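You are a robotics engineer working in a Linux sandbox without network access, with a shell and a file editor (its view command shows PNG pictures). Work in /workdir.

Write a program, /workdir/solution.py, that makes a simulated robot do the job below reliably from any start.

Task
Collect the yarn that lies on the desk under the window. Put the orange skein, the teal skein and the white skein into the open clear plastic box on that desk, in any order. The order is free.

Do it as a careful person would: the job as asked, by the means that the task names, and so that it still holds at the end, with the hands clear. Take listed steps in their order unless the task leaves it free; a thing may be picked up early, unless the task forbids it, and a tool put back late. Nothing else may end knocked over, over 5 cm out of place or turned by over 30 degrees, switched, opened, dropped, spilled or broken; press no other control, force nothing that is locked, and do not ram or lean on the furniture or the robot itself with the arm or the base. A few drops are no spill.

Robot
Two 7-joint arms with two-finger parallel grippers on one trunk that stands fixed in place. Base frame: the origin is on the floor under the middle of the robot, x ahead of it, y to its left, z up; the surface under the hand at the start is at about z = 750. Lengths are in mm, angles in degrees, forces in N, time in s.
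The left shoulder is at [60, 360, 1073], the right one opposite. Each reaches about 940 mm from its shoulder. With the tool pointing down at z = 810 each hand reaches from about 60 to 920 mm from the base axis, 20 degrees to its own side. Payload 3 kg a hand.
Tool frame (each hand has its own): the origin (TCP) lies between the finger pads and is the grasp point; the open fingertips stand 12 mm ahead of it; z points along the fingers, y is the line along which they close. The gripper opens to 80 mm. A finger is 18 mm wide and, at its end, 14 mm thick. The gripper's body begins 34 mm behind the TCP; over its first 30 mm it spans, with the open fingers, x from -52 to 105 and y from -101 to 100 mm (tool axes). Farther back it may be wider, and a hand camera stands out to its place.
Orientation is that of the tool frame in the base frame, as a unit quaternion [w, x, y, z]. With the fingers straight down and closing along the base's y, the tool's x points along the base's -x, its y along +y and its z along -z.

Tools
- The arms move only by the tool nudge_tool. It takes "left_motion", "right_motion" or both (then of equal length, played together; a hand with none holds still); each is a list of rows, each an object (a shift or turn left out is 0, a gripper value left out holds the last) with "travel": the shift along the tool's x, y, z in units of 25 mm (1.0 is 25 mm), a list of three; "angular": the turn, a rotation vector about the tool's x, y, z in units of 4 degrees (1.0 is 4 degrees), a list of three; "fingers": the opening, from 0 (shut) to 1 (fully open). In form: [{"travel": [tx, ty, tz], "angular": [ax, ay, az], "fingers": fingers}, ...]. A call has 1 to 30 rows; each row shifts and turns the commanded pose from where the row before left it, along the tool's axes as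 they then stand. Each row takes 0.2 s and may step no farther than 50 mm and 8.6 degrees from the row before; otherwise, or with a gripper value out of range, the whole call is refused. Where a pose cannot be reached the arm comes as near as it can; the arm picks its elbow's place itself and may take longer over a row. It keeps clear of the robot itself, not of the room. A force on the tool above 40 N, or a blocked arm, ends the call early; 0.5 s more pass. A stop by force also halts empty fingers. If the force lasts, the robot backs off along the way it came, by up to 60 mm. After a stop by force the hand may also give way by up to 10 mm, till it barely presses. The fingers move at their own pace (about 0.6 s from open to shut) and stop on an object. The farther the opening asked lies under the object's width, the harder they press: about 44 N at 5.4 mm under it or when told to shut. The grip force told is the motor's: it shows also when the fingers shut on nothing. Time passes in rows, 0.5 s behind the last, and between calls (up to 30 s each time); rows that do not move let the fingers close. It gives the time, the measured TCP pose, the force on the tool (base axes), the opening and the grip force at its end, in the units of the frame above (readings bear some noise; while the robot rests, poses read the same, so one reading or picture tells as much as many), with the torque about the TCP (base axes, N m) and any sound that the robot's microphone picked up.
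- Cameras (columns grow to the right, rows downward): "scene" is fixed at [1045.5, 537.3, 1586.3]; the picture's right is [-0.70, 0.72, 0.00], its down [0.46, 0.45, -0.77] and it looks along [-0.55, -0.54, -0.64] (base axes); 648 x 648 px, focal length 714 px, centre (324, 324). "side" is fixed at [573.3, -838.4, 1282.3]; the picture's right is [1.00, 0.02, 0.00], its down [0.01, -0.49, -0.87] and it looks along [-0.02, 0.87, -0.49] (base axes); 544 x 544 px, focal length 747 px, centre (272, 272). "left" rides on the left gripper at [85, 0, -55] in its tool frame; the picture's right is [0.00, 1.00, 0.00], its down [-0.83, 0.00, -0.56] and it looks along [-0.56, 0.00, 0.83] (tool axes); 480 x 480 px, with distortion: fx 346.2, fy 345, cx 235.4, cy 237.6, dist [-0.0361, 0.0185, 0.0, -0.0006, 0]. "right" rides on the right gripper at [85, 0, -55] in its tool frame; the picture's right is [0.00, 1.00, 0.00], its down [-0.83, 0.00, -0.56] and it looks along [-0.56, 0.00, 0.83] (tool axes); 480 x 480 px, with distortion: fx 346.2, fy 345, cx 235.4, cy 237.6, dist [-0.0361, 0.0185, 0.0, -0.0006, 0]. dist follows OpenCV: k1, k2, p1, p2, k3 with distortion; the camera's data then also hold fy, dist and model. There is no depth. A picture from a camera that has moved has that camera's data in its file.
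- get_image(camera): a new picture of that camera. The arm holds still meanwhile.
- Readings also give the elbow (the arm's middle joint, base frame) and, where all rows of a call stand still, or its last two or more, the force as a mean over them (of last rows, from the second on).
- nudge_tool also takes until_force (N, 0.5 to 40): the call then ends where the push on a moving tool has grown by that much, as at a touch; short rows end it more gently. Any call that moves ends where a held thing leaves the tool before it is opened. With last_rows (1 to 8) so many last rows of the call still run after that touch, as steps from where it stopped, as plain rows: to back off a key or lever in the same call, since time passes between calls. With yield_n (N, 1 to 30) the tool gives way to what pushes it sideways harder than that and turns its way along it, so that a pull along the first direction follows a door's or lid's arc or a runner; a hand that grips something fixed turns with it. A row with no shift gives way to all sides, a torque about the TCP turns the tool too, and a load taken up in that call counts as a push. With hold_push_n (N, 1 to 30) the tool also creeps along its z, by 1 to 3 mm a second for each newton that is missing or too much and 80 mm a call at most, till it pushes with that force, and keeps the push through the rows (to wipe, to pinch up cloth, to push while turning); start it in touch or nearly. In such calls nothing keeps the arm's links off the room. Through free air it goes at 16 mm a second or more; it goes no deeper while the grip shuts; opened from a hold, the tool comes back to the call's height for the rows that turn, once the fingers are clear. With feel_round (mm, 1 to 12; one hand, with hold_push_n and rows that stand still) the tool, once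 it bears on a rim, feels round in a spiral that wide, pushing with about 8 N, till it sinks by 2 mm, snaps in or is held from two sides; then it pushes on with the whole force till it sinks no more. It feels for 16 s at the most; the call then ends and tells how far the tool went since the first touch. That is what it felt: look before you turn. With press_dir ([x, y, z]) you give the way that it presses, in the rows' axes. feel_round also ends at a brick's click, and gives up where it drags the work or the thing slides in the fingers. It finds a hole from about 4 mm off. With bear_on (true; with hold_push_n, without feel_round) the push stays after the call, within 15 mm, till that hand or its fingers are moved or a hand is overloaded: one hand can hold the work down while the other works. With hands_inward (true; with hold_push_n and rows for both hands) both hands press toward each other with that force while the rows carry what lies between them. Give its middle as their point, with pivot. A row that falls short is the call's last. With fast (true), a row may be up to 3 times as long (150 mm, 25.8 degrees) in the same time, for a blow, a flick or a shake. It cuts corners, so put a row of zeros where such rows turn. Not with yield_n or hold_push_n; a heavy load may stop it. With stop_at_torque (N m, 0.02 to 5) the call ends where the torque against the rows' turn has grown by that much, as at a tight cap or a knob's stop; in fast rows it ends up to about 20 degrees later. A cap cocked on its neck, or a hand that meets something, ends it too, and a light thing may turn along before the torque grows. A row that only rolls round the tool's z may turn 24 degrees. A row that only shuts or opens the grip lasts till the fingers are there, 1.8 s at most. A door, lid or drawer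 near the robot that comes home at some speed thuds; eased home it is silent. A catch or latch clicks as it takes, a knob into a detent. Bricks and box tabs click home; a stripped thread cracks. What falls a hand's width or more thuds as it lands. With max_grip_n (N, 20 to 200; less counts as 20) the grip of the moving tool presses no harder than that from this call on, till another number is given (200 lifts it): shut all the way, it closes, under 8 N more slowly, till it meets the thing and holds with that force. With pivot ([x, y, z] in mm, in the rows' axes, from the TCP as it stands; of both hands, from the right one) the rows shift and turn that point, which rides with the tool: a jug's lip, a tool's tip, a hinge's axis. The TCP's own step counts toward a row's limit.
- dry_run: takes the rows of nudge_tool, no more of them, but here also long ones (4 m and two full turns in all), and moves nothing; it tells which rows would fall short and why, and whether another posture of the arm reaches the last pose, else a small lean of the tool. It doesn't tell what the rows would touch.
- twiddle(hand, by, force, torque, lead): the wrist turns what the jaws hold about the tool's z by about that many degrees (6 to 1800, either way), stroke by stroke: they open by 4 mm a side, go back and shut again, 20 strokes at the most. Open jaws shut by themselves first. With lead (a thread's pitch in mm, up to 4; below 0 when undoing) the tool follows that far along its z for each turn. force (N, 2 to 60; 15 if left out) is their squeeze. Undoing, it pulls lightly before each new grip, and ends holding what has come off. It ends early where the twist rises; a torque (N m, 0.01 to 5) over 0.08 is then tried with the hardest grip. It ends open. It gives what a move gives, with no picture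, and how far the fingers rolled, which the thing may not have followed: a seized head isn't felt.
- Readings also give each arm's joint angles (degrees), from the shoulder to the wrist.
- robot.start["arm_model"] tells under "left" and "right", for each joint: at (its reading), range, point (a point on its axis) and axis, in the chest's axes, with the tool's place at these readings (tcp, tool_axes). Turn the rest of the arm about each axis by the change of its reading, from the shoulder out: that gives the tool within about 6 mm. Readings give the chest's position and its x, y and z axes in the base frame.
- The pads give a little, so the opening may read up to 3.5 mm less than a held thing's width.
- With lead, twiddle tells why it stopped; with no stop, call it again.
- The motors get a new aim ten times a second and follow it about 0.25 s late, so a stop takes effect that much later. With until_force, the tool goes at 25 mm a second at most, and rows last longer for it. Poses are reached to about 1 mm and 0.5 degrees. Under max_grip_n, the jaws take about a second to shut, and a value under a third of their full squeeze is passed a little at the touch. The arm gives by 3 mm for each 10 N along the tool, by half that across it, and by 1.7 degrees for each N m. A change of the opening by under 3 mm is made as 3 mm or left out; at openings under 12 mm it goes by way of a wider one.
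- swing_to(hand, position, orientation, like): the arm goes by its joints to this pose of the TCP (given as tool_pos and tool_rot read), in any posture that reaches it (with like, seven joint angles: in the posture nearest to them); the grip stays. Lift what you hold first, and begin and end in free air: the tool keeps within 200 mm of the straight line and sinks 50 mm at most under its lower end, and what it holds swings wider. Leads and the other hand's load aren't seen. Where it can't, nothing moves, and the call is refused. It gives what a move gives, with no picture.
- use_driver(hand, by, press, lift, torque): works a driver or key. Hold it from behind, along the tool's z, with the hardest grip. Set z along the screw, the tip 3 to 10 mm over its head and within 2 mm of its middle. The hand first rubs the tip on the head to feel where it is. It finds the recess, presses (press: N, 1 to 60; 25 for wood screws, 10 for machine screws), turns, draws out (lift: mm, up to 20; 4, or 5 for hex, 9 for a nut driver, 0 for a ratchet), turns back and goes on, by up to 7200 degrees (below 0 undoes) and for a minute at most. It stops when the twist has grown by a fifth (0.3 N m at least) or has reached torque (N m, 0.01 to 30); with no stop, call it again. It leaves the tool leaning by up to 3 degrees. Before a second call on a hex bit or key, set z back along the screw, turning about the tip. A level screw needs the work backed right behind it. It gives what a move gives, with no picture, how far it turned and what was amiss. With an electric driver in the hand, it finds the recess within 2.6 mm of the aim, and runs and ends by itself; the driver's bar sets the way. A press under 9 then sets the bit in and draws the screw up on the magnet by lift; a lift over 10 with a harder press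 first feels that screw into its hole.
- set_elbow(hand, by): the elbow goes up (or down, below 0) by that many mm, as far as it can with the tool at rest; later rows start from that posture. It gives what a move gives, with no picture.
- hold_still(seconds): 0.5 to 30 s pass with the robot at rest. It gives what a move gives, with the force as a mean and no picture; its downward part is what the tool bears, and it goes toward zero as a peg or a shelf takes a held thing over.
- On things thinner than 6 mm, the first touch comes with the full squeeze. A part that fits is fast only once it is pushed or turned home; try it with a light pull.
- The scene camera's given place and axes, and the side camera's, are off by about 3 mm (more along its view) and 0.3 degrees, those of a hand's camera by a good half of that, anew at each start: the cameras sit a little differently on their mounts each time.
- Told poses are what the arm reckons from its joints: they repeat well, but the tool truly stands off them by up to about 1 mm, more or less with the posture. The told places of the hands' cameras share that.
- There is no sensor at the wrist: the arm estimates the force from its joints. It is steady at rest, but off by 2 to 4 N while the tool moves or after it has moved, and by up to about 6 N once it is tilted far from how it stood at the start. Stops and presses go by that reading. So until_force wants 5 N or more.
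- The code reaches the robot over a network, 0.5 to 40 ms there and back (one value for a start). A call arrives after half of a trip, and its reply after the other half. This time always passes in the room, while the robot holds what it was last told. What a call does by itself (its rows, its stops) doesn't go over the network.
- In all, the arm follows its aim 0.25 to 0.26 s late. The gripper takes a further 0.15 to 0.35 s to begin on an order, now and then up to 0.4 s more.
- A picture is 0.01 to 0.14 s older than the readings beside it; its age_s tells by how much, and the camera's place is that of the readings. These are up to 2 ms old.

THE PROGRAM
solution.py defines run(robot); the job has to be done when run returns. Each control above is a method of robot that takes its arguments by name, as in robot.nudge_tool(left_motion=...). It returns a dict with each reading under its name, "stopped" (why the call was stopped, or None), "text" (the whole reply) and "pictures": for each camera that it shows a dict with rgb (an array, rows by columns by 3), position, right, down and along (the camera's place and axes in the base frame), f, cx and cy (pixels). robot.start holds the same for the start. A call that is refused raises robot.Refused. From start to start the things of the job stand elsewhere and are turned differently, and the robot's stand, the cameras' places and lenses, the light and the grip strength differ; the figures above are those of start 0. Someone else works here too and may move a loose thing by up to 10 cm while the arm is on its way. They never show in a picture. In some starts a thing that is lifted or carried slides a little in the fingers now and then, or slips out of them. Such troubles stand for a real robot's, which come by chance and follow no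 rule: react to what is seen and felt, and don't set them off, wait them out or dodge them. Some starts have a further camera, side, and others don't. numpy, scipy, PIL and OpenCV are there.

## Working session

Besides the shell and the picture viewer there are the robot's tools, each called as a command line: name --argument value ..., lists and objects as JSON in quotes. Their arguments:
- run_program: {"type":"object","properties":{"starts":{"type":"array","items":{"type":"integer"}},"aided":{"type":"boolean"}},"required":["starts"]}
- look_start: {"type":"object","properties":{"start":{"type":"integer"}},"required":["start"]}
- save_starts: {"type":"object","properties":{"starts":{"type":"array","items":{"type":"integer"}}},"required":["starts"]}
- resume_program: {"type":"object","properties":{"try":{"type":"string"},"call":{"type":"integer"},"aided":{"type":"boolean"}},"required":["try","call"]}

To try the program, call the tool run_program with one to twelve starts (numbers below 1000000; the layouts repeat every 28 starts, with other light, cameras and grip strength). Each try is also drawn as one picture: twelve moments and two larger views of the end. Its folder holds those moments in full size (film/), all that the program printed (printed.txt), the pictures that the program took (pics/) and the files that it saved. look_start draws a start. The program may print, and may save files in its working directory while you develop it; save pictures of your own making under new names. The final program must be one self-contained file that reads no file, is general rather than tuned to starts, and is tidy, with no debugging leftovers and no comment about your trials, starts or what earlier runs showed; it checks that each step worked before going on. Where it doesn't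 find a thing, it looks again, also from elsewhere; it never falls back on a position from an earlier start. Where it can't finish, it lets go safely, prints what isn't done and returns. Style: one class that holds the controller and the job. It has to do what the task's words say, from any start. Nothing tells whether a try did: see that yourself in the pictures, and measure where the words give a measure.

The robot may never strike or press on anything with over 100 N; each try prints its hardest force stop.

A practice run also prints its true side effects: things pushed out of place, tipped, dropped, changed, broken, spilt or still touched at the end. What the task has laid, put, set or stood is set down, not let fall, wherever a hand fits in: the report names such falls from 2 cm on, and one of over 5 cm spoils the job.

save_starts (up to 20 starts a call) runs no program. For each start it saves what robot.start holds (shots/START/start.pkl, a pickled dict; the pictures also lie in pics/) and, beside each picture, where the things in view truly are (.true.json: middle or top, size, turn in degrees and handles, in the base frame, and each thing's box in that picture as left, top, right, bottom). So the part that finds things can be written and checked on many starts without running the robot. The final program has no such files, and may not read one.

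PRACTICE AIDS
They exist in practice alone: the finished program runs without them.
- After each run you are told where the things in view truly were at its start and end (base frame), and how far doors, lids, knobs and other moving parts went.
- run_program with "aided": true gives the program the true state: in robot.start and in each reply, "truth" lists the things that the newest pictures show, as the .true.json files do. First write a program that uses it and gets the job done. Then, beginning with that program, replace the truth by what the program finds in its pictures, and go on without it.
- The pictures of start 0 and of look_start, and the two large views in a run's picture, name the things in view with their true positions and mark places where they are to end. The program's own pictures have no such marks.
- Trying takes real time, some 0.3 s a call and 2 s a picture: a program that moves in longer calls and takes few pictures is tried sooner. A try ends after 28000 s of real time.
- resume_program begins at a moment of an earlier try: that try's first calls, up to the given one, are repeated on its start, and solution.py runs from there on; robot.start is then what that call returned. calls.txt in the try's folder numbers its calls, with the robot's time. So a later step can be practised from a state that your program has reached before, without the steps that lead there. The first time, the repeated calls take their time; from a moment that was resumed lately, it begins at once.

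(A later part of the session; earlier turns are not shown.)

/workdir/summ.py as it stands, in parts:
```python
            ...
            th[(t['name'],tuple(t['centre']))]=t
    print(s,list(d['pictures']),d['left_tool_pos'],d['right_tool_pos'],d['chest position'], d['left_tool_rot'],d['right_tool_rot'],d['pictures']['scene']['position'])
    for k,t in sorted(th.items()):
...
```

View /workdir/v/m1.png

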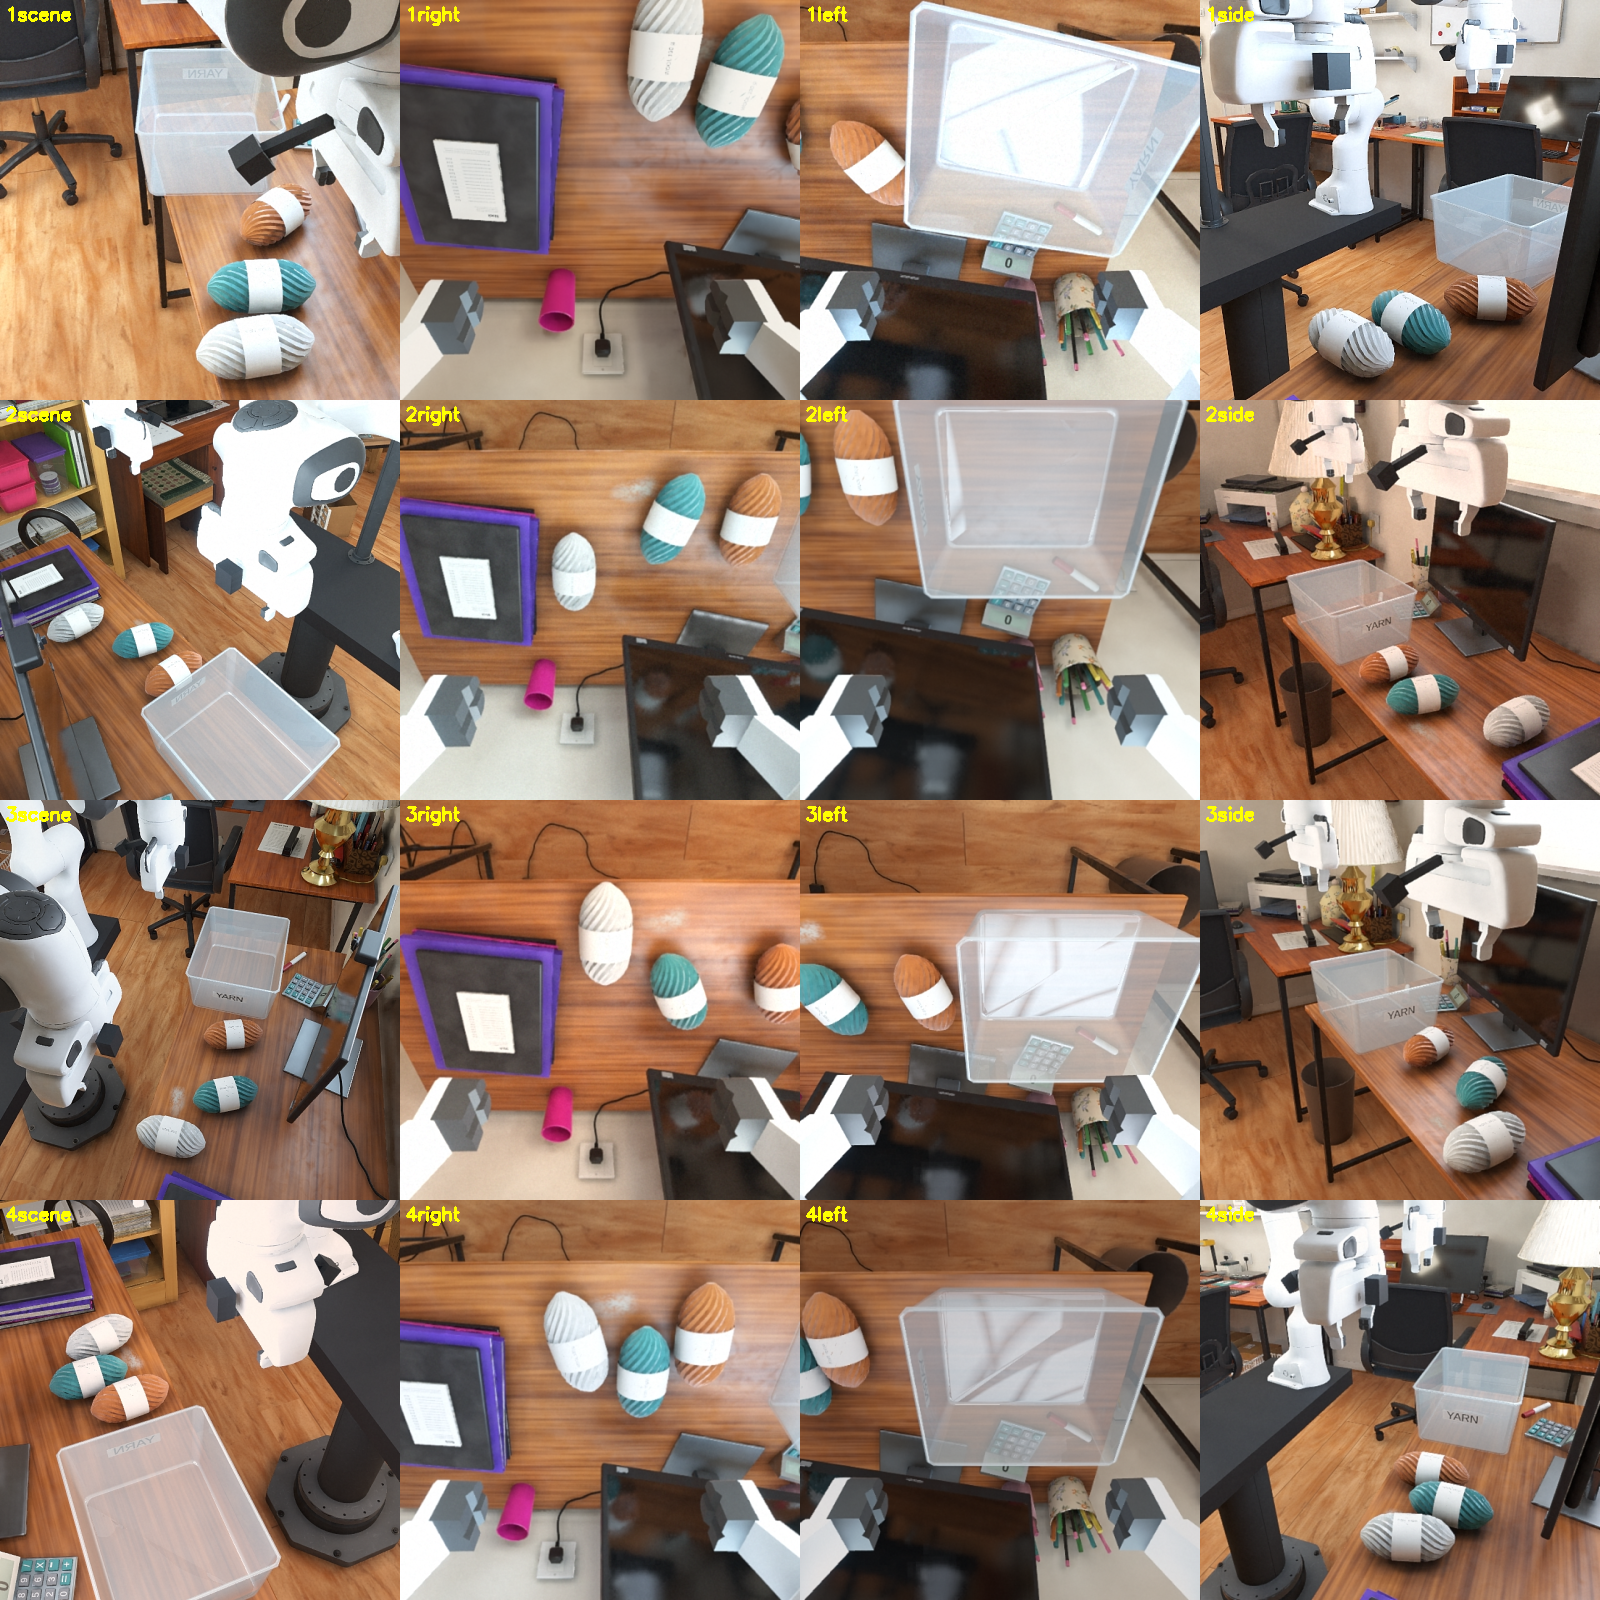

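View /workdir/v/m2.png

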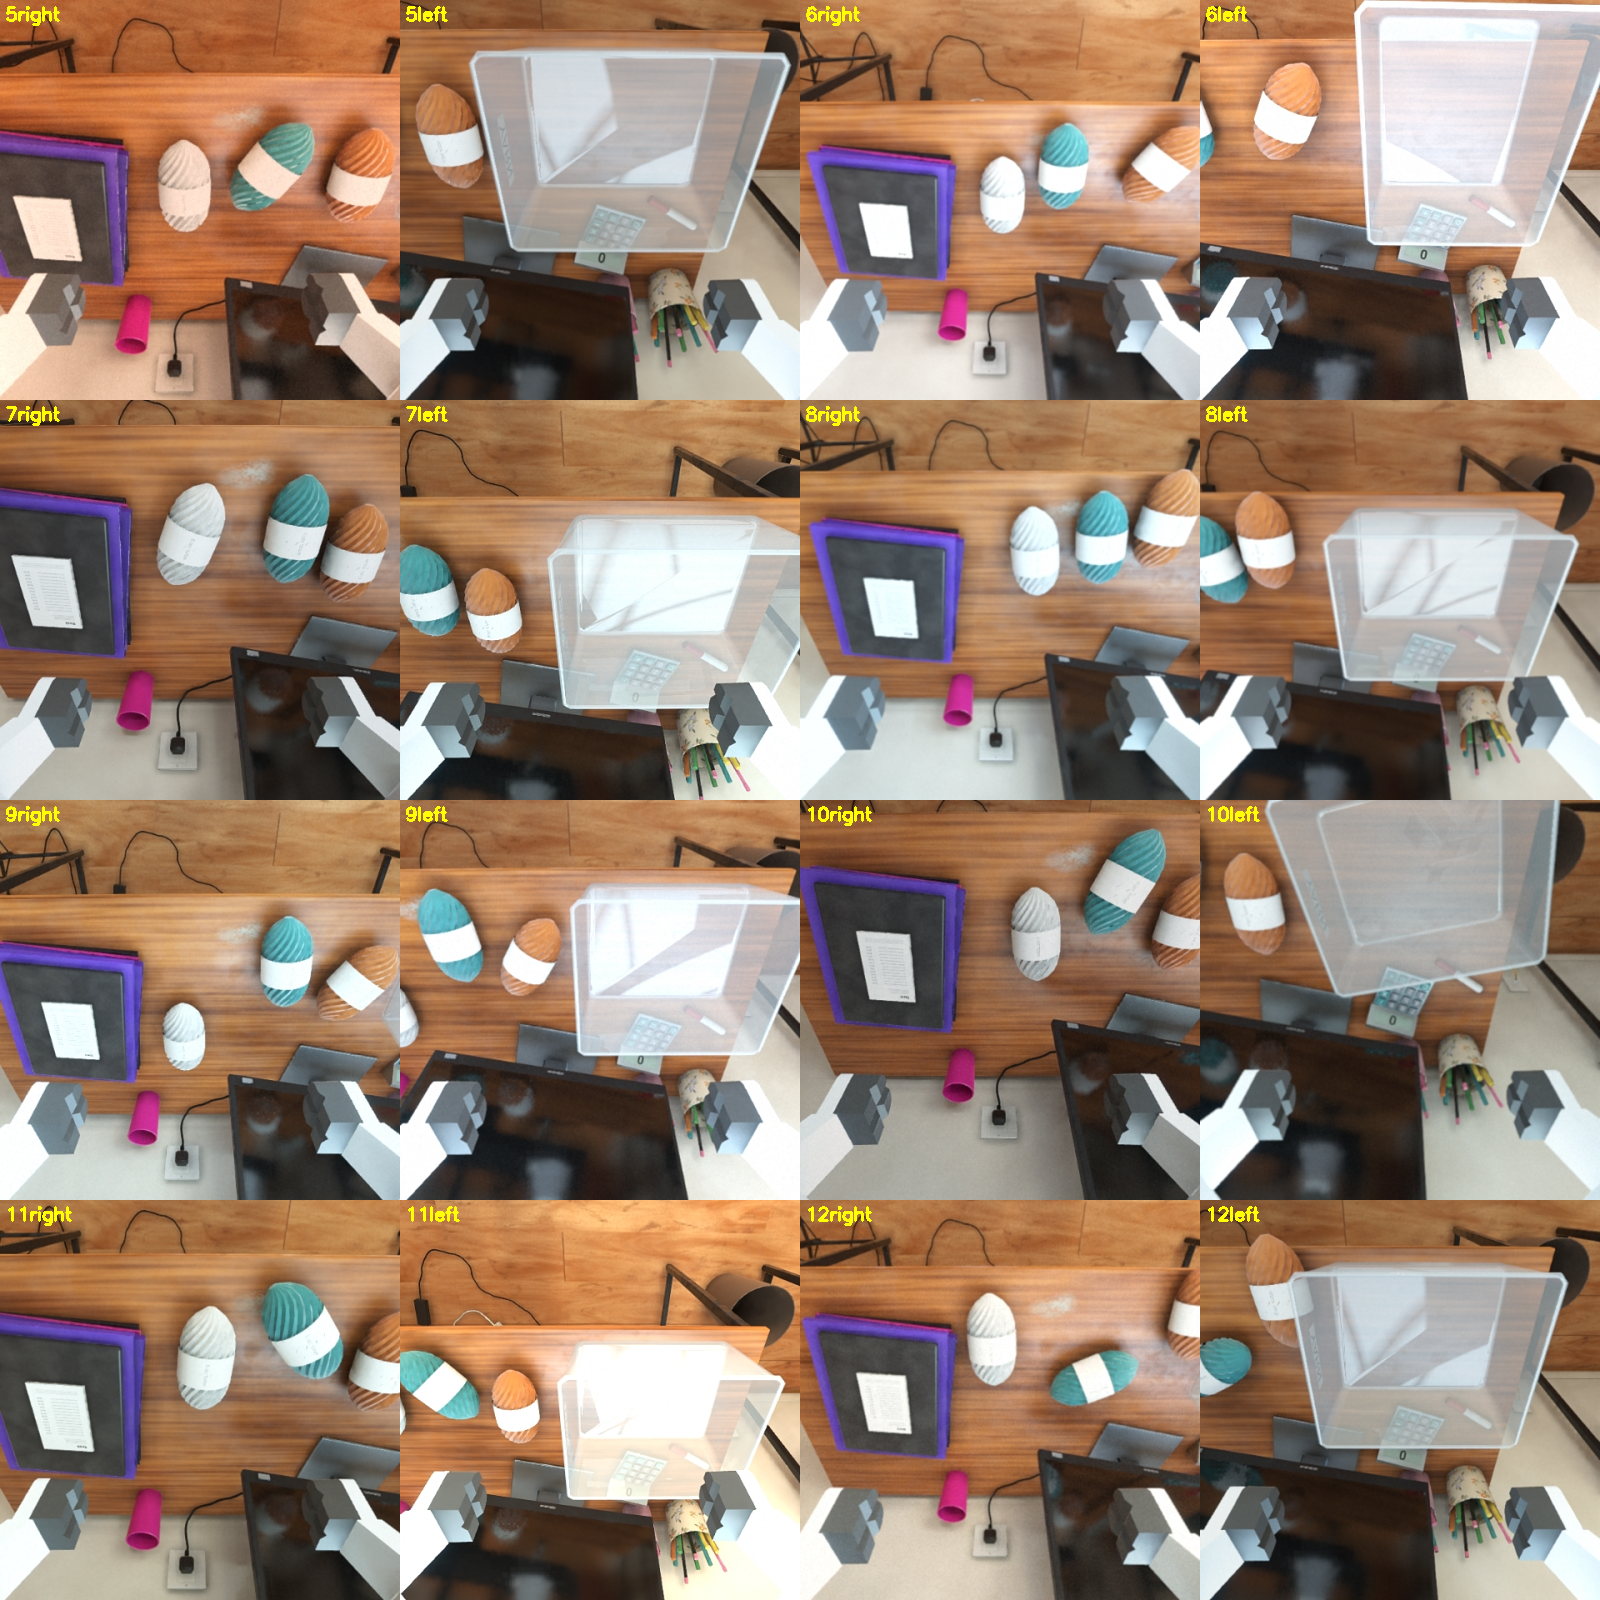

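```bash
cd /workdir; cat > geo.py <<'E'
import numpy as np, cv2, pickle, json, glob
def proj(p,P):
    P=np.asarray(P,float)-p['position']
    z=P@np.asarray(p['along']); x=P@np.asarray(p['right'])/z; y=P@np.asarray(p['down'])/z
    if 'dist' in p:
        k1,k2,p1,p2,k3=p['dist']; r=x*x+y*y; k=1+r*(k1+r*(k2+r*k3))
        x,y=x*k+2*p1*x*y+p2*(r+2*x*x), y*k+p1*(r+2*y*y)+2*p2*x*y
    return np.stack([p['f']*x+p['cx'],p.get('fy',p['f'])*y+p['cy']],-1)
def load(s):
    d=pickle.load(open(f'shots/{s}/start.pkl','rb'))
    th={}
    for f in glob.glob(f'shots/{s}/pics/*.true.json'):
        for t in json.load(open(f))['things']: th[(t['name'],tuple(t['centre']))]=t
    sk=sorted([t for t in th.values() if t['name']=='yarn skein'],key=lambda t:t['centre'][1])
    bx=[t for t in th.values() if t['name']=='yarn box'][0]
    return d,sk,bx
def rect(bx,a,b,z):
    y=np.radians(bx['yaw']);R=np.array([[np.cos(y),-np.sin(y)],[np.sin(y),np.cos(y)]])
    c=np.array([[a,b],[-a,b],[-a,-b],[a,-b],[a,b]],float)
    c=np.concatenate([np.linspace(c[i],c[i+1],20) for i in range(4)])
    return np.c_[c@R.T+bx['centre'][:2],np.full(len(c),z)]
E
cat > t1.py <<'E'
from geo import *
ims=[]
for s,c in [(2,'left'),(4,'side'),(3,'scene'),(12,'left')]:
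    d,sk,bx=load(s);p=d['pictures'][c];n=p['rgb'].shape[0];S=960/n
    im=cv2.resize(p['rgb'][:,:,::-1],None,fx=S,fy=S,interpolation=cv2.INTER_CUBIC).copy()
    for a,b,z,col in [(124,149,910,(0,0,255)),(105,130,750,(0,255,0))]:
        for q in proj(p,rect(bx,a,b,z))*S: cv2.circle(im,tuple(q.astype(int).tolist()),1,col,-1)
    ims.append(im)
cv2.imwrite('v/a.png',np.vstack([np.hstack(ims[:2]),np.hstack(ims[2:])]))
E
python3 t1.py
```

```text
(no output)
```

View /workdir/v/a.png

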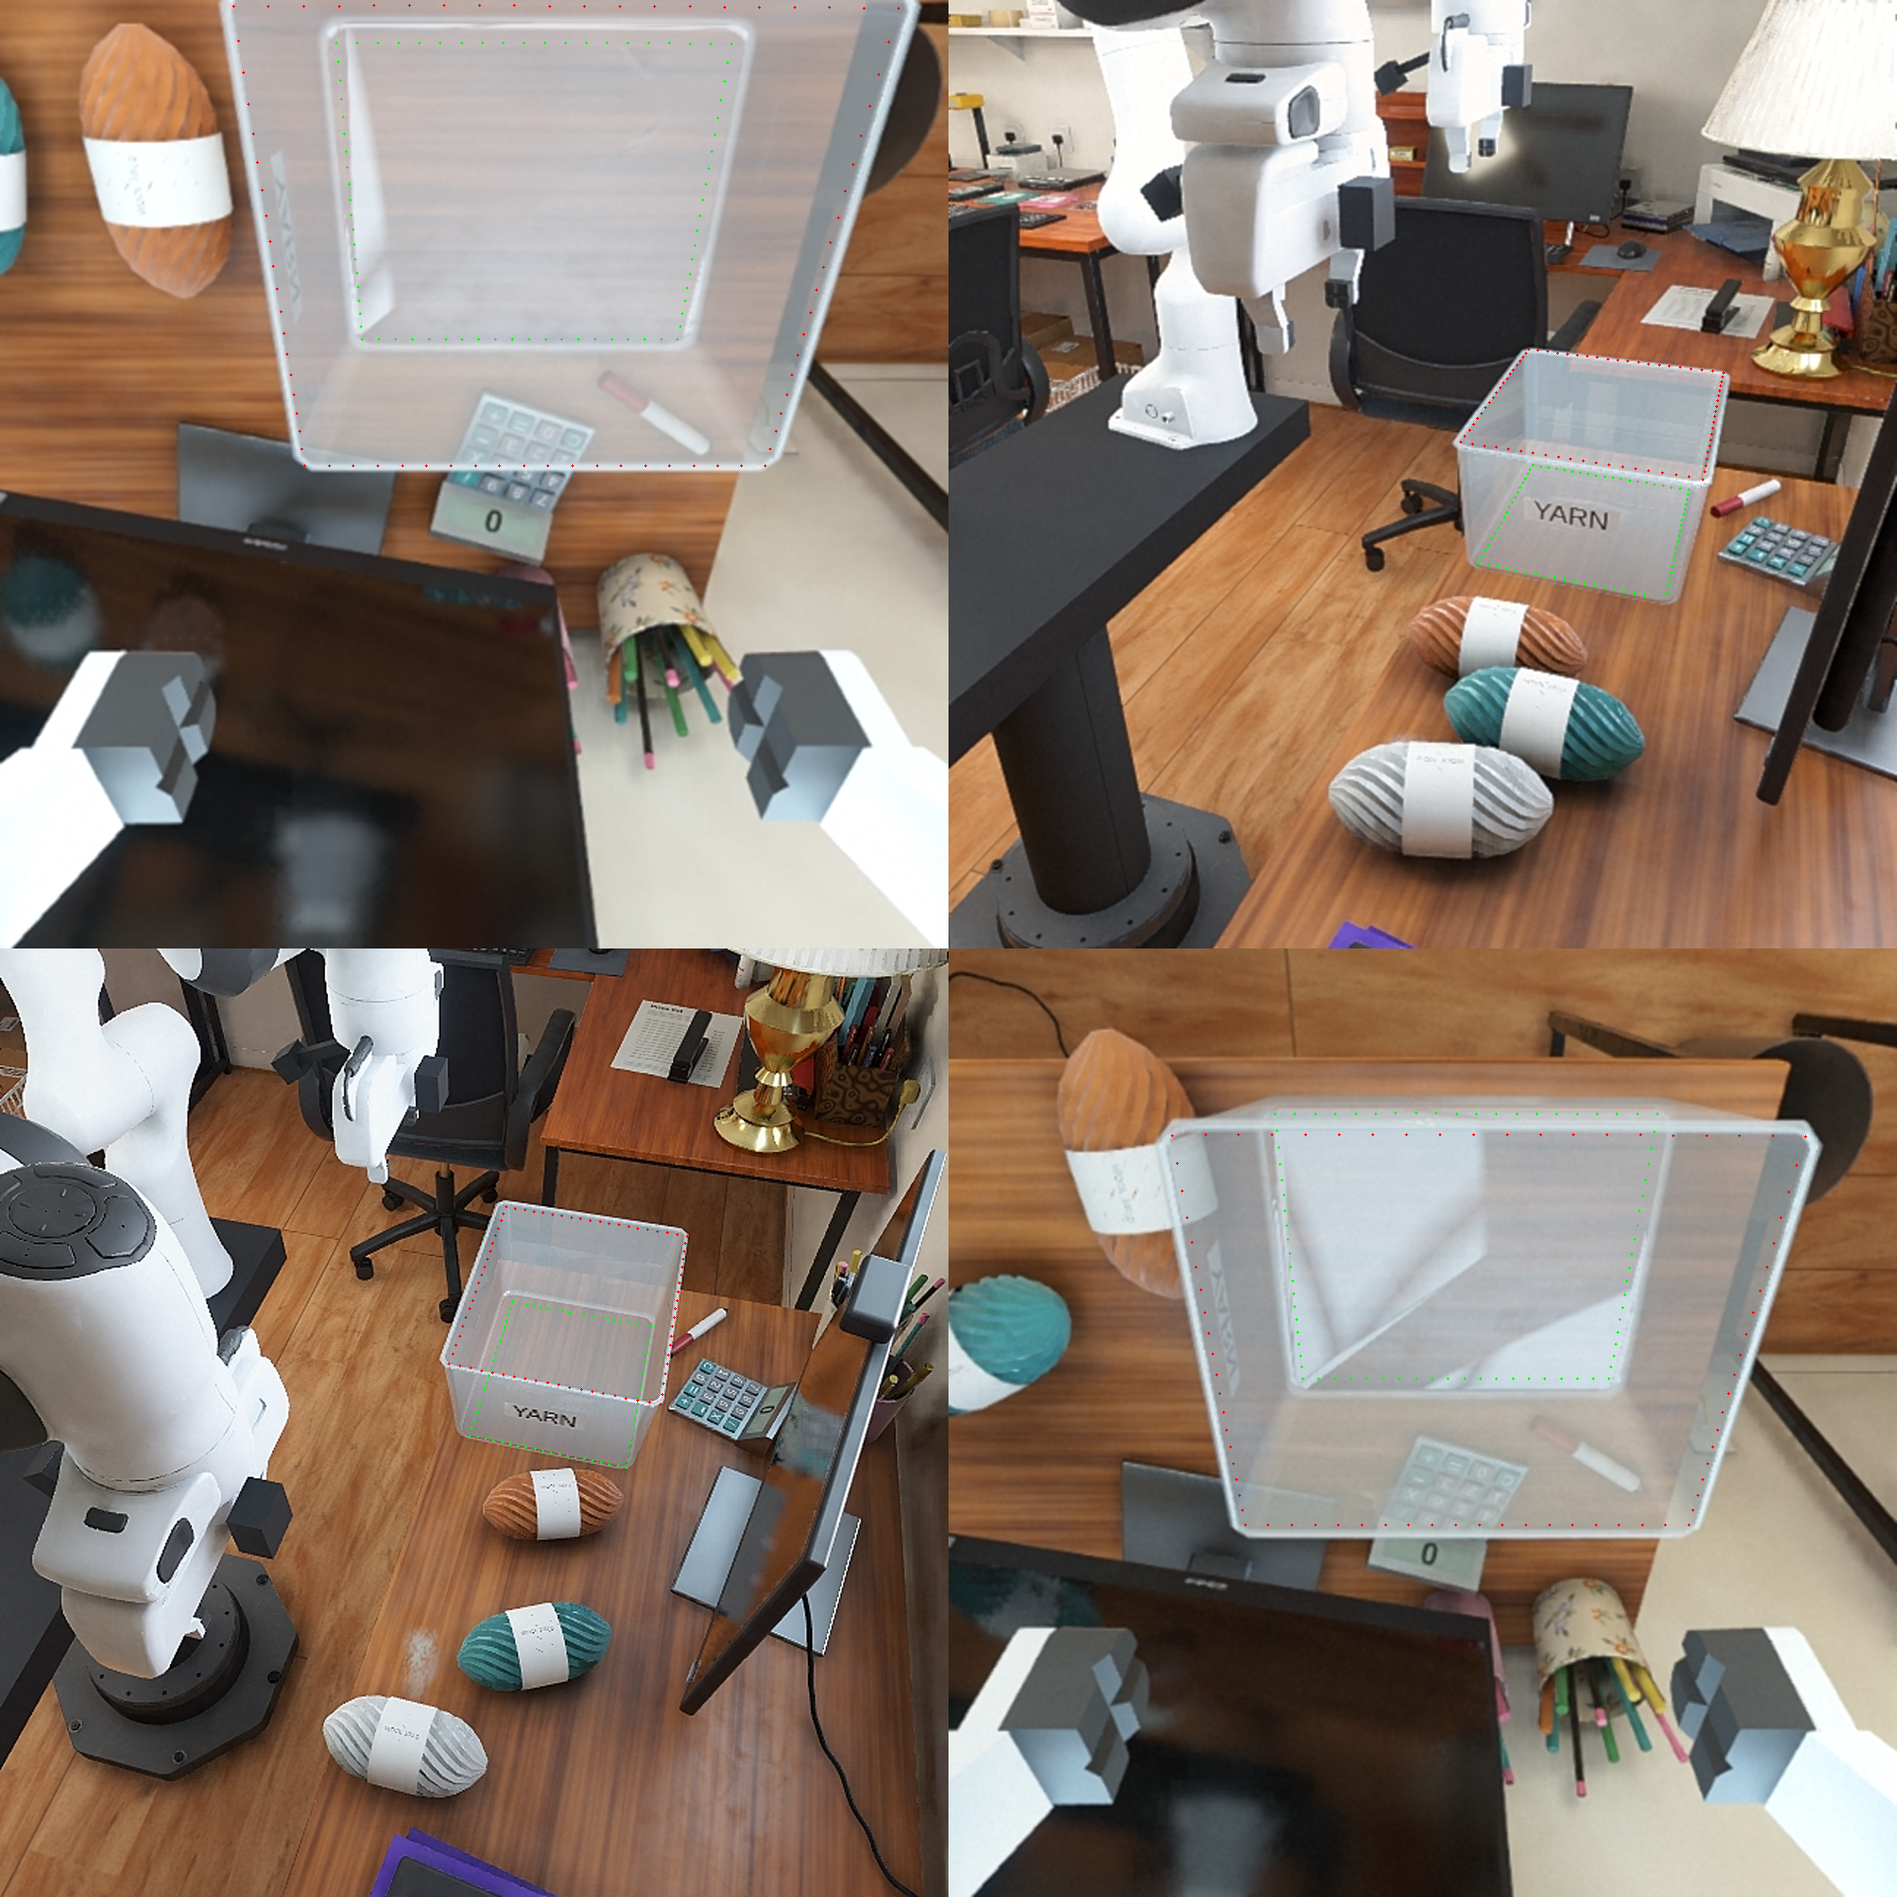

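```bash
cd /workdir; cat > explib.py <<'E'
import numpy as np
from scipy.spatial.transform import Rotation as Rot
R0=np.diag([-1.,1,-1])
def Rz(a): return Rot.from_euler('z',a,degrees=True).as_matrix()
def ori(yaw,roll=0,pitch=0):
    return Rz(yaw)@Rot.from_euler('x',roll,degrees=True).as_matrix()@Rot.from_euler('y',pitch,degrees=True).as_matrix()@R0
class X:
    def __init__(s,robot): s.r=robot; s.st=robot.start; s.truth=robot.start.get('truth')
    def pose(s,h):
        q=s.st[h+'_tool_rot']; return np.array(s.st[h+'_tool_pos'],float),Rot.from_quat([*q[1:],q[0]]).as_matrix()
    def rows(s,h,p,R,step,turn=8):
        p0,Ra=s.pose(h); rv=Rot.from_matrix(Ra.T@R).as_rotvec()
        n=int(max(1,np.ceil(np.linalg.norm(p-p0)/step),np.ceil(np.degrees(np.linalg.norm(rv))/turn)))
        return [dict(travel=((Ra@Rot.from_rotvec(rv*i/n).as_matrix()).T@(p-p0)/n/25).tolist(),angular=(np.degrees(rv)/n/4).tolist()) for i in range(n)]
    def go(s,h,p,R=None,step=40,tag='',**k):
        p=np.array(p,float)
        if R is None: R=s.pose(h)[1]
        rows=s.rows(h,p,R,step)
        for i in range(0,len(rows),30):
            s.st=s.r.nudge_tool(**{h+'_motion':rows[i:i+30]},**k)
            if s.st['stopped']: break
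        s.rep(h,tag+' aim '+str(np.round(p,1)))
    def rep(s,h,tag):
        t=s.st
        print(tag,'t',t['time'],t[h+'_tool_pos'],'F',t[h+'_wrist_force'],'w',t[h+'_gripper_width'],t[h+'_gripper_force'],'J',t[h+'_joint angles'],t['stopped'],'pics',list(t.get('pictures',{})))
    def grip(s,h,w,**k):
        s.st=s.r.nudge_tool(**{h+'_motion':[dict(fingers=w/80)]},**k); s.rep(h,'grip')
    def look(s,c):
        t=s.r.get_image(camera=c); 
        if 'truth' in t: s.truth=t['truth']; s.show()
        return t
    def things(s,n):
        t=s.truth['things'] if isinstance(s.truth,dict) else s.truth
        return sorted([a for a in t if a['name']==n],key=lambda a:a['centre'][1])
    def show(s):
        print('   TRUTH',[(a['centre'],a['yaw'],a['tilt']) for a in s.things('yarn skein')+s.things('yarn box')])
E
cat explib.py > solution.py; cat >> solution.py <<'E'
def run(robot):
    x=X(robot); x.show()
    L='left'
    x.go('right',[480,-400,1150],ori(0))
    sk=x.things('yarn skein')[-1]; c=np.array(sk['centre']); b=np.array(x.things('yarn box')[0]['centre'])
    x.go(L,[c[0],c[1],1000],ori(0)); print(x.st['text']); x.look(L)
    x.go(L,[c[0],c[1],880],ori(0)); x.look(L)
    x.go(L,[c[0],c[1],770],ori(0),step=10,until_force=6,tag='palm'); x.look(L);x.look('side');x.look('scene')
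    x.go(L,[c[0],c[1],797],ori(0))
    x.grip(L,0,max_grip_n=30); x.look(L)
    x.go(L,[c[0],c[1],980],ori(0)); x.look(L)
    x.go(L,[b[0],b[1],980],ori(0)); x.look(L)
    x.go(L,[b[0],b[1],820],ori(0)); x.look(L)
    x.go(L,[b[0],b[1],780],ori(0),step=5,until_force=5,tag='floor'); x.look(L)
    x.grip(L,80); x.look(L)
    x.go(L,[b[0],b[1],860],ori(0)); x.look(L)
    x.go(L,[b[0],b[1]-38,860],ori(0)); x.grip(L,0)
    x.go(L,[b[0],b[1]-38,860],ori(0)); x.look(L)
    x.go(L,[b[0],b[1]-70,860],ori(0),step=5,until_force=5,tag='wall'); x.look(L);x.look('side')
    x.go(L,[b[0],b[1],860],ori(0));
    x.go(L,[b[0],b[1],1100],ori(0)); x.look(L)
    print(robot.dry_run(left_motion=x.rows(L,np.array([750,-330,800.]),ori(0),1000))['text'])
E
```

```text
(no output)
```

run_program --starts '[20]' --aided true

```text
start 20: the program ran to its end; ended at 30 s after 35 calls; force stops 1, the hardest at 60 N; side effects: none; picture: runs/003_start20/film.png
truly, at the start (base frame, mm): yarn skein middle [700.0, -250.0, 787.0], turned 0.0 degrees; yarn box middle [670.0, 290.0, 830.0], turned 0.0 degrees; yarn skein middle [660.0, -13.0, 787.0], turned 0.0 degrees; yarn skein middle [707.0, -161.0, 787.0], turned 180.0 degrees; webcam shutter middle [913.0, 78.0, 1173.0], slid to 0.0 (shut 0.0, open 22.0); sale computer middle [964.0, 66.0, 967.0], turned -103.0 degrees
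truly, at the end (base frame, mm): yarn skein middle [700.0, -250.0, 787.0], turned 0.0 degrees; yarn box middle [671.0, 264.0, 830.0], turned 0.0 degrees; yarn skein middle [674.0, 265.0, 791.0], turned 0.0 degrees; yarn skein middle [707.0, -161.0, 787.0], turned 180.0 degrees; webcam shutter middle [913.0, 78.0, 1173.0], slid to 0.0 (shut 0.0, open 22.0); calculator plus key middle [841.0, 268.0, 764.0], slid to -0.0 (shut 0.0, open 2.0); calculator equals key middle [850.0, 292.0, 764.0], slid to -0.0 (shut 0.0, open 2.0); sale computer middle [964.0, 66.0, 967.0], turned -103.0 degrees; calculator zero key middle [859.0, 315.0, 764.0], slid to -0.0 (shut 0.0, open 2.0); calculator minus key middle [863.0, 260.0, 764.0], slid to -0.0 (shut 0.0, open 2.0); calculator three key middle [872.0, 284.0, 764.0], slid to -0.0 (shut 0.0, open 2.0); calculator clear key middle [867.0, 339.0, 764.0], slid to -0.0 (shut 0.0, open 2.0); calculator two key middle [880.0, 307.0, 764.0], slid to -0.0 (shut 0.0, open 2.0); calculator times key middle [885.0, 252.0, 764.0], slid to -0.0 (shut 0.0, open 2.0); calculator one key middle [889.0, 331.0, 764.0], slid to -0.0 (shut 0.0, open 2.0); calculator six key middle [893.0, 276.0, 764.0], slid to -0.0 (shut 0.0, open 2.0)
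truly, parts that move: webcam shutter slides from 0 (shut) to 22 (open) mm: 0 at the start, 0 to 0 on the way, 0 at the end; sale computer power button slides from 0 (shut) to 2 (open) mm: -0 at the start, -0 to -0 on the way, -0 at the end; calculator plus key slides from 0 (shut) to 2 (open) mm: -0 at the start, -0 to -0 on the way, -0 at the end; calculator minus key slides from 0 (shut) to 2 (open) mm: -0 at the start, -0 to -0 on the way, -0 at the end; calculator times key slides from 0 (shut) to 2 (open) mm: -0 at the start, -0 to -0 on the way, -0 at the end; calculator slash key slides from 0 (shut) to 2 (open) mm: -0 at the start, -0 to -0 on the way, -0 at the end; calculator equals key slides from 0 (shut) to 2 (open) mm: -0 at the start, -0 to -0 on the way, -0 at the end; calculator three key slides from 0 (shut) to 2 (open) mm: -0 at the start, -0 to -0 on the way, -0 at the end
] F [-0.6, 0.6, -1.8] w 40.7 29.1 J [5.0, 34.8, 1.6, 112.1, -1.6, 33.1, 8.0] stopped in row 6 (left hand): the force on the tool changed by as much as was asked; the commanded pose now lies on the row's line, as far along as the tool got pics []
   TRUTH [([700.0, -250.0, 787.0], 0.0, 0), ([707.0, -161.0, 787.0], 180.0, 0), ([673.0, 290.0, 792.0], 0.0, 0), ([670.0, 290.0, 830.0], 0.0, 0)]
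grip t 21.3 [671.2, 289.3, 801.5] F [-1.5, 0.8, -1.1] w 79.7 0.1 J [4.9, 34.9, 1.7, 112.1, -1.8, 33.1, 7.5] None pics []
   TRUTH [([700.0, -250.0, 787.0], 0.0, 0), ([707.0, -161.0, 787.0], 180.0, 0), ([673.0, 290.0, 791.0], 0.0, 0), ([670.0, 290.0, 830.0], 0.0, 0)]
 aim [670. 290. 860.] t 22.3 [669.7, 289.7, 860.2] F [-0.7, -0.7, -0.2] w 79.7 0.1 J [4.8, 27.7, 1.8, 113.5, -1.4, 38.6, 7.8] None pics []
   TRUTH [([700.0, -250.0, 787.0], 0.0, 0), ([707.0, -161.0, 787.0], 180.0, 0), ([673.0, 290.0, 791.0], 0.0, 0), ([670.0, 290.0, 830.0], 0.0, 0)]
 aim [670. 252. 860.] t 23.1 [669.4, 253.0, 859.6] F [-1.6, -0.5, 0.6] w 79.7 0.1 J [7.5, 28.7, 2.6, 111.9, -1.7, 39.8, 10.9] None pics []
grip t 24.6 [669.5, 252.4, 860.2] F [-1.7, 1.9, 0.2] w 0.0 23.2 J [7.5, 28.7, 2.6, 111.8, -1.6, 39.9, 10.9] None pics []
 aim [670. 252. 860.] t 25.3 [669.5, 252.3, 860.4] F [-1.4, 0.8, 0.0] w 0.0 23.1 J [7.7, 28.5, 2.4, 112.2, -2.0, 39.2, 11.2] None pics []
   TRUTH [([700.0, -250.0, 787.0], 0.0, 0), ([707.0, -161.0, 787.0], 180.0, 0), ([673.0, 290.0, 791.0], 0.0, 0), ([670.0, 290.0, 830.0], 0.0, 0)]
wall aim [670. 220. 860.] t 27.3 [671.1, 220.2, 859.4] F [-0.2, 1.8, 0.5] w 0.0 23.0 J [10.0, 29.7, 3.0, 110.3, -2.1, 39.8, 14.1] None pics []
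   TRUTH [([700.0, -250.0, 787.0], 0.0, 0), ([707.0, -161.0, 787.0], 180.0, 0), ([674.0, 265.0, 791.0], 0.0, 0), ([671.0, 264.0, 830.0], 0.0, 0)]
   TRUTH [([700.0, -250.0, 787.0], 0.0, 0), ([707.0, -161.0, 787.0], 180.0, 0), ([674.0, 265.0, 791.0], 0.0, 0), ([671.0, 264.0, 830.0], 0.0, 0)]
 aim [670. 290. 860.] t 28.3 [669.7, 288.8, 860.0] F [-1.7, -0.6, -1.2] w 0.0 23.1 J [5.0, 27.8, 1.7, 113.3, -1.6, 39.0, 8.0] None pics []
 aim [ 670.  290. 1100.] t 30.2 [669.6, 290.3, 1100.3] F [-0.8, -0.8, -1.3] w 0.0 23.4 J [4.7, 10.3, 2.1, 100.8, -0.6, 68.9, 6.9] None pics []
   TRUTH [([700.0, -250.0, 787.0], 0.0, 0), ([707.0, -161.0, 787.0], 180.0, 0), ([674.0, 265.0, 791.0], 0.0, 0), ([671.0, 264.0, 830.0], 0.0, 0)]
left hand would fall short: row 1 (row 1: the arm is stretched; short by 254.0 mm and 0.0 degrees; no clear posture reaches the last pose from here)
```

```bash
cd /workdir; cat runs/003_start20/printed.txt | head -44 | cut -c1-260; ls runs/003_start20 runs/003_start20/pics | head -60
```

```text
   TRUTH [([700.0, -250.0, 787.0], 0.0, 0), ([707.0, -161.0, 787.0], 180.0, 0), ([660.0, -13.0, 787.0], 0.0, 0), ([670.0, 290.0, 830.0], 0.0, 0)]
 aim [ 480. -400. 1150.] t 1.4 [480.3, -399.7, 1149.4] F [0.2, 1.1, 0.0] w 80.0 0.1 J [-2.7, -24.7, -2.3, 132.4, -0.9, 72.3, -4.6] None pics []
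 aim [ 660.  -13. 1000.] t 3.5 [659.8, -13.4, 1000.3] F [-0.2, 0.1, 0.9] w 80.0 0.0 J [24.5, 32.2, 9.5, 83.6, -5.7, 64.7, 35.1] None pics []
time: 3.5
left_tool_pos: [659.8, -13.4, 1000.3]
left_tool_rot: [0.0, -0.001, 1.0, 0.001]
left_wrist_force: [-0.2, 0.1, 0.9]
left_torque: [-0.06, 0.23, 0.17]
left_gripper_width: 80.0
left_gripper_force: 0.0
left_joint angles: [24.5, 32.2, 9.5, 83.6, -5.7, 64.7, 35.1]
left_elbow: [270.0, 249.2, 1297.0]
right_tool_pos: [479.8, -399.9, 1149.7]
right_tool_rot: [0.0, 0.0, 1.0, 0.0]
right_wrist_force: [0.9, 0.3, 0.4]
right_torque: [-0.03, 0.27, -0.08]
right_gripper_width: 80.0
right_gripper_force: 0.1
right_joint angles: [-2.8, -24.7, -2.3, 132.4, -1.0, 72.3, -4.6]
right_elbow: [2.9, -360.9, 1395.1]
left joints allow a turn about the tool's z of: [260.0, -90.0]
chest position: [-0.4, 0.2, 1072.8]
chest axes: [[1.0, 0.0, 0.0002], [0.0, 1.0, -0.0002], [-0.0002, 0.0002, 1.0]]
   TRUTH [([700.0, -250.0, 787.0], 0.0, 0), ([707.0, -161.0, 787.0], 180.0, 0), ([660.0, -13.0, 787.0], 0.0, 0), ([670.0, 290.0, 830.0], 0.0, 0)]
 aim [660. -13. 880.] t 4.8 [660.2, -12.8, 880.3] F [-1.3, 0.1, -0.6] w 80.0 0.1 J [25.0, 40.5, 8.4, 88.3, -7.0, 51.7, 35.7] None pics []
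   TRUTH [([700.0, -250.0, 787.0], 0.0, 0), ([707.0, -161.0, 787.0], 180.0, 0), ([660.0, -13.0, 787.0], 0.0, 0), ([670.0, 290.0, 830.0], 0.0, 0)]
palm aim [660. -13. 770.] t 9.8 [661.2, -14.3, 788.2] F [-1.5, -1.0, 2.5] w 80.0 0.1 J [26.2, 49.9, 6.9, 86.6, -8.2, 43.6, 36.7] stopped in row 12 (left hand): the force on the tool passed its limit at 60 N (the readings are from after the stop); the commanded
   TRUTH [([700.0, -250.0, 787.0], 0.0, 0), ([707.0, -161.0, 787.0], 180.0, 0), ([660.0, -13.0, 786.0], 0.0, 0), ([670.0, 290.0, 830.0], 0.0, 0)]
   TRUTH [([700.0, -250.0, 787.0], 0.0, 0), ([707.0, -161.0, 787.0], 180.0, 0), ([660.0, -13.0, 786.0], 0.0, 0), ([670.0, 290.0, 830.0], 0.0, 0)]
   TRUTH [([700.0, -250.0, 787.0], 0.0, 0), ([707.0, -161.0, 787.0], 180.0, 0), ([660.0, -13.0, 786.0], 0.0, 0), ([670.0, 290.0, 830.0], 0.0, 0)]
 aim [660. -13. 797.] t 11.1 [659.4, -12.9, 794.9] F [0.2, 0.2, -0.2] w 80.0 0.0 J [25.8, 48.9, 7.4, 87.3, -7.7, 44.3, 36.2] None pics []
grip t 12.6 [659.4, -13.0, 796.3] F [-2.2, 1.0, 2.7] w 47.5 7.5 J [25.8, 48.7, 7.3, 87.3, -7.7, 44.4, 36.2] None pics []
   TRUTH [([700.0, -250.0, 787.0], 0.0, 0), ([707.0, -161.0, 787.0], 180.0, 0), ([661.0, -13.0, 788.0], 0.0, 0), ([670.0, 290.0, 830.0], 0.0, 0)]
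 aim [660. -13. 980.] t 14.6 [659.9, -13.5, 979.0] F [-0.4, 0.6, -2.0] w 40.7 29.3 J [25.0, 33.1, 8.8, 85.4, -5.5, 61.8, 35.0] None pics []
   TRUTH [([700.0, -250.0, 787.0], 0.0, 0), ([707.0, -161.0, 787.0], 180.0, 0), ([662.0, -13.0, 969.0], 0.0, 1), ([670.0, 290.0, 830.0], 0.0, 0)]
 aim [670. 290. 980.] t 16.8 [671.3, 290.2, 980.9] F [-0.7, -0.3, -1.6] w 40.7 28.6 J [4.5, 17.0, 2.1, 109.6, -1.0, 53.8, 6.9] None pics []
   TRUTH [([700.0, -250.0, 787.0], 0.0, 0), ([707.0, -161.0, 787.0], 180.0, 0), ([673.0, 290.0, 971.0], 0.0, 1), ([670.0, 290.0, 830.0], 0.0, 0)]
 aim [670. 290. 820.] t 18.5 [670.1, 289.7, 819.7] F [0.4, -0.1, -1.0] w 40.7 28.5 J [4.9, 32.5, 1.7, 112.7, -1.6, 34.7, 8.0] None pics []
   TRUTH [([700.0, -250.0, 787.0], 0.0, 0), ([707.0, -161.0, 787.0], 180.0, 0), ([672.0, 290.0, 809.0], 0.0, 1), ([670.0, 290.0, 830.0], 0.0, 0)]
floor aim [670. 290. 780.] t 20.2 [671.1, 289.3, 801.6] F [-0.6, 0.6, -1.8] w 40.7 29.1 J [5.0, 34.8, 1.6, 112.1, -1.6, 33.1, 8.0] stopped in row 6 (left hand): the force on the tool changed by as much as was asked; the commanded pose now lies on the row's lin
   TRUTH [([700.0, -250.0, 787.0], 0.0, 0), ([707.0, -161.0, 787.0], 180.0, 0), ([673.0, 290.0, 792.0], 0.0, 0), ([670.0, 290.0, 830.0], 0.0, 0)]
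grip t 21.3 [671.2, 289.3, 801.5] F [-1.5, 0.8, -1.1] w 79.7 0.1 J [4.9, 34.9, 1.7, 112.1, -1.8, 33.1, 7.5] None pics []
   TRUTH [([700.0, -250.0, 787.0], 0.0, 0), ([707.0, -161.0, 787.0], 180.0, 0), ([673.0, 290.0, 791.0], 0.0, 0), ([670.0, 290.0, 830.0], 0.0, 0)]
 aim [670. 290. 860.] t 22.3 [669.7, 289.7, 860.2] F [-0.7, -0.7, -0.2] w 79.7 0.1 J [4.8, 27.7, 1.8, 113.5, -1.4, 38.6, 7.8] None pics []
runs/003_start20:
calls.txt
film
film.png
pics
printed.txt
solution.py

runs/003_start20/pics:
000_left.json
000_left.png
000_right.json
000_right.png
000_scene.json
000_scene.png
000_side.json
000_side.png
003_left.json
003_left.png
005_left.json
005_left.png
008_left.json
008_left.png
009_side.json
009_side.png
010_scene.json
010_scene.png
013_left.json
013_left.png
015_left.json
015_left.png
018_left.json
018_left.png
020_left.json
020_left.png
022_left.json
022_left.png
024_left.json
024_left.png
027_left.json
027_left.png
031_left.json
031_left.png
033_left.json
033_left.png
034_side.json
034_side.png
038_left.json
038_left.png
```

View /workdir/runs/003_start20/film.png

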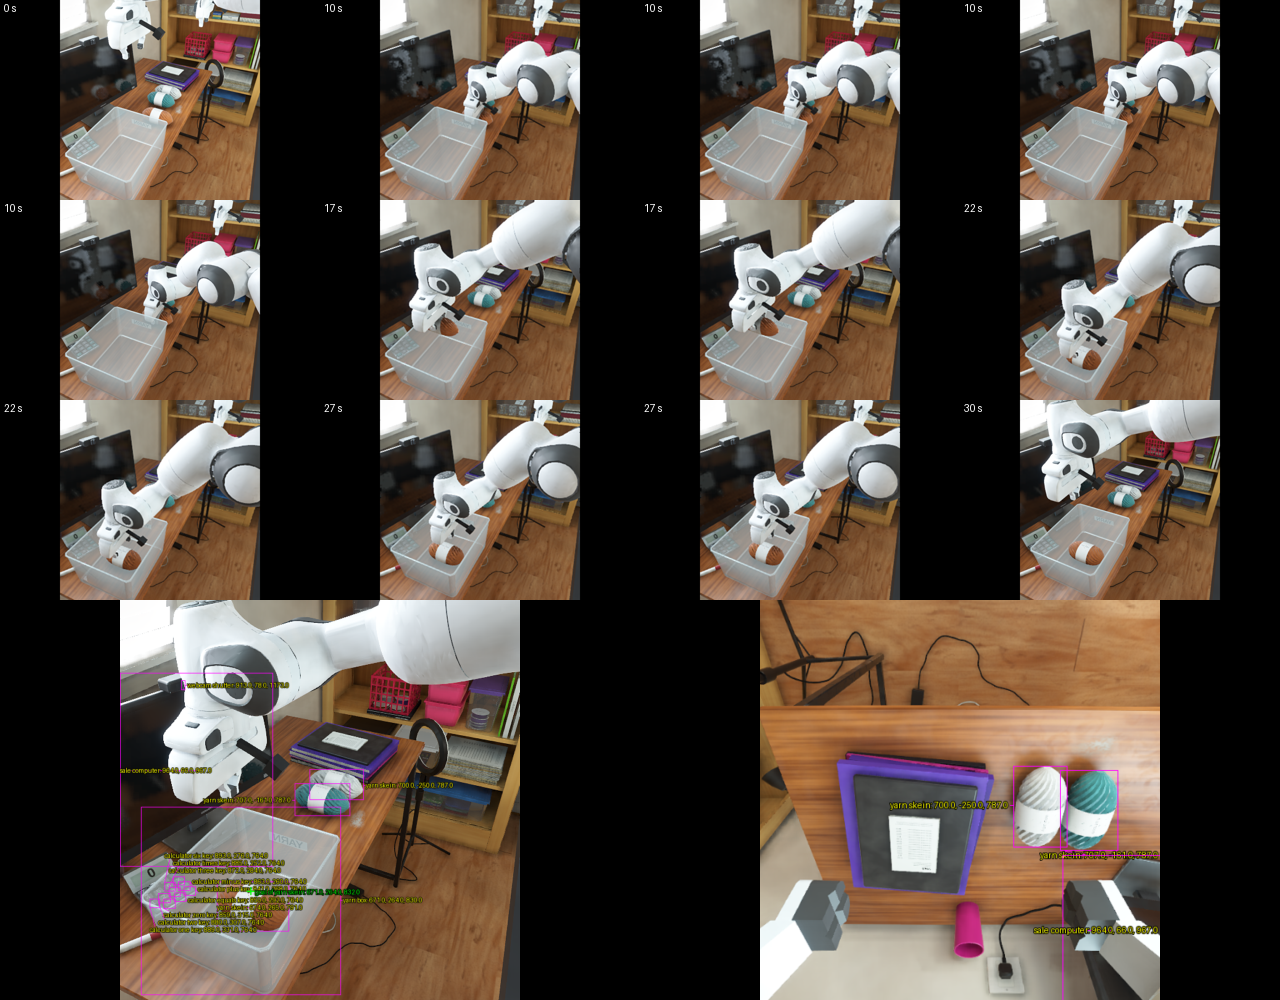

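```bash
cd /workdir; cat > mp.py <<'E'
import sys,cv2,numpy as np,glob
def mp(files,out,sz=400,cols=4):
    ims=[]
    for f in files:
        im=cv2.resize(cv2.imread(f),(sz,sz),interpolation=cv2.INTER_AREA); cv2.putText(im,f.split('/')[-1][:-4],(5,18),0,.55,(0,255,255),2); ims.append(im)
    while len(ims)%cols: ims.append(np.zeros_like(ims[0]))
    cv2.imwrite(out,np.vstack([np.hstack(ims[i:i+cols]) for i in range(0,len(ims),cols)]))
if __name__=='__main__': mp(sys.argv[4:],sys.argv[1],int(sys.argv[2]),int(sys.argv[3]))
E
cd runs/003_start20/pics; python3 /workdir/mp.py /workdir/v/a.png 380 4 003_left.png 005_left.png 008_left.png 009_side.png 013_left.png 015_left.png 018_left.png 022_left.png 024_left.png 027_left.png 034_side.png 038_left.png
```

```text
(no output)
```

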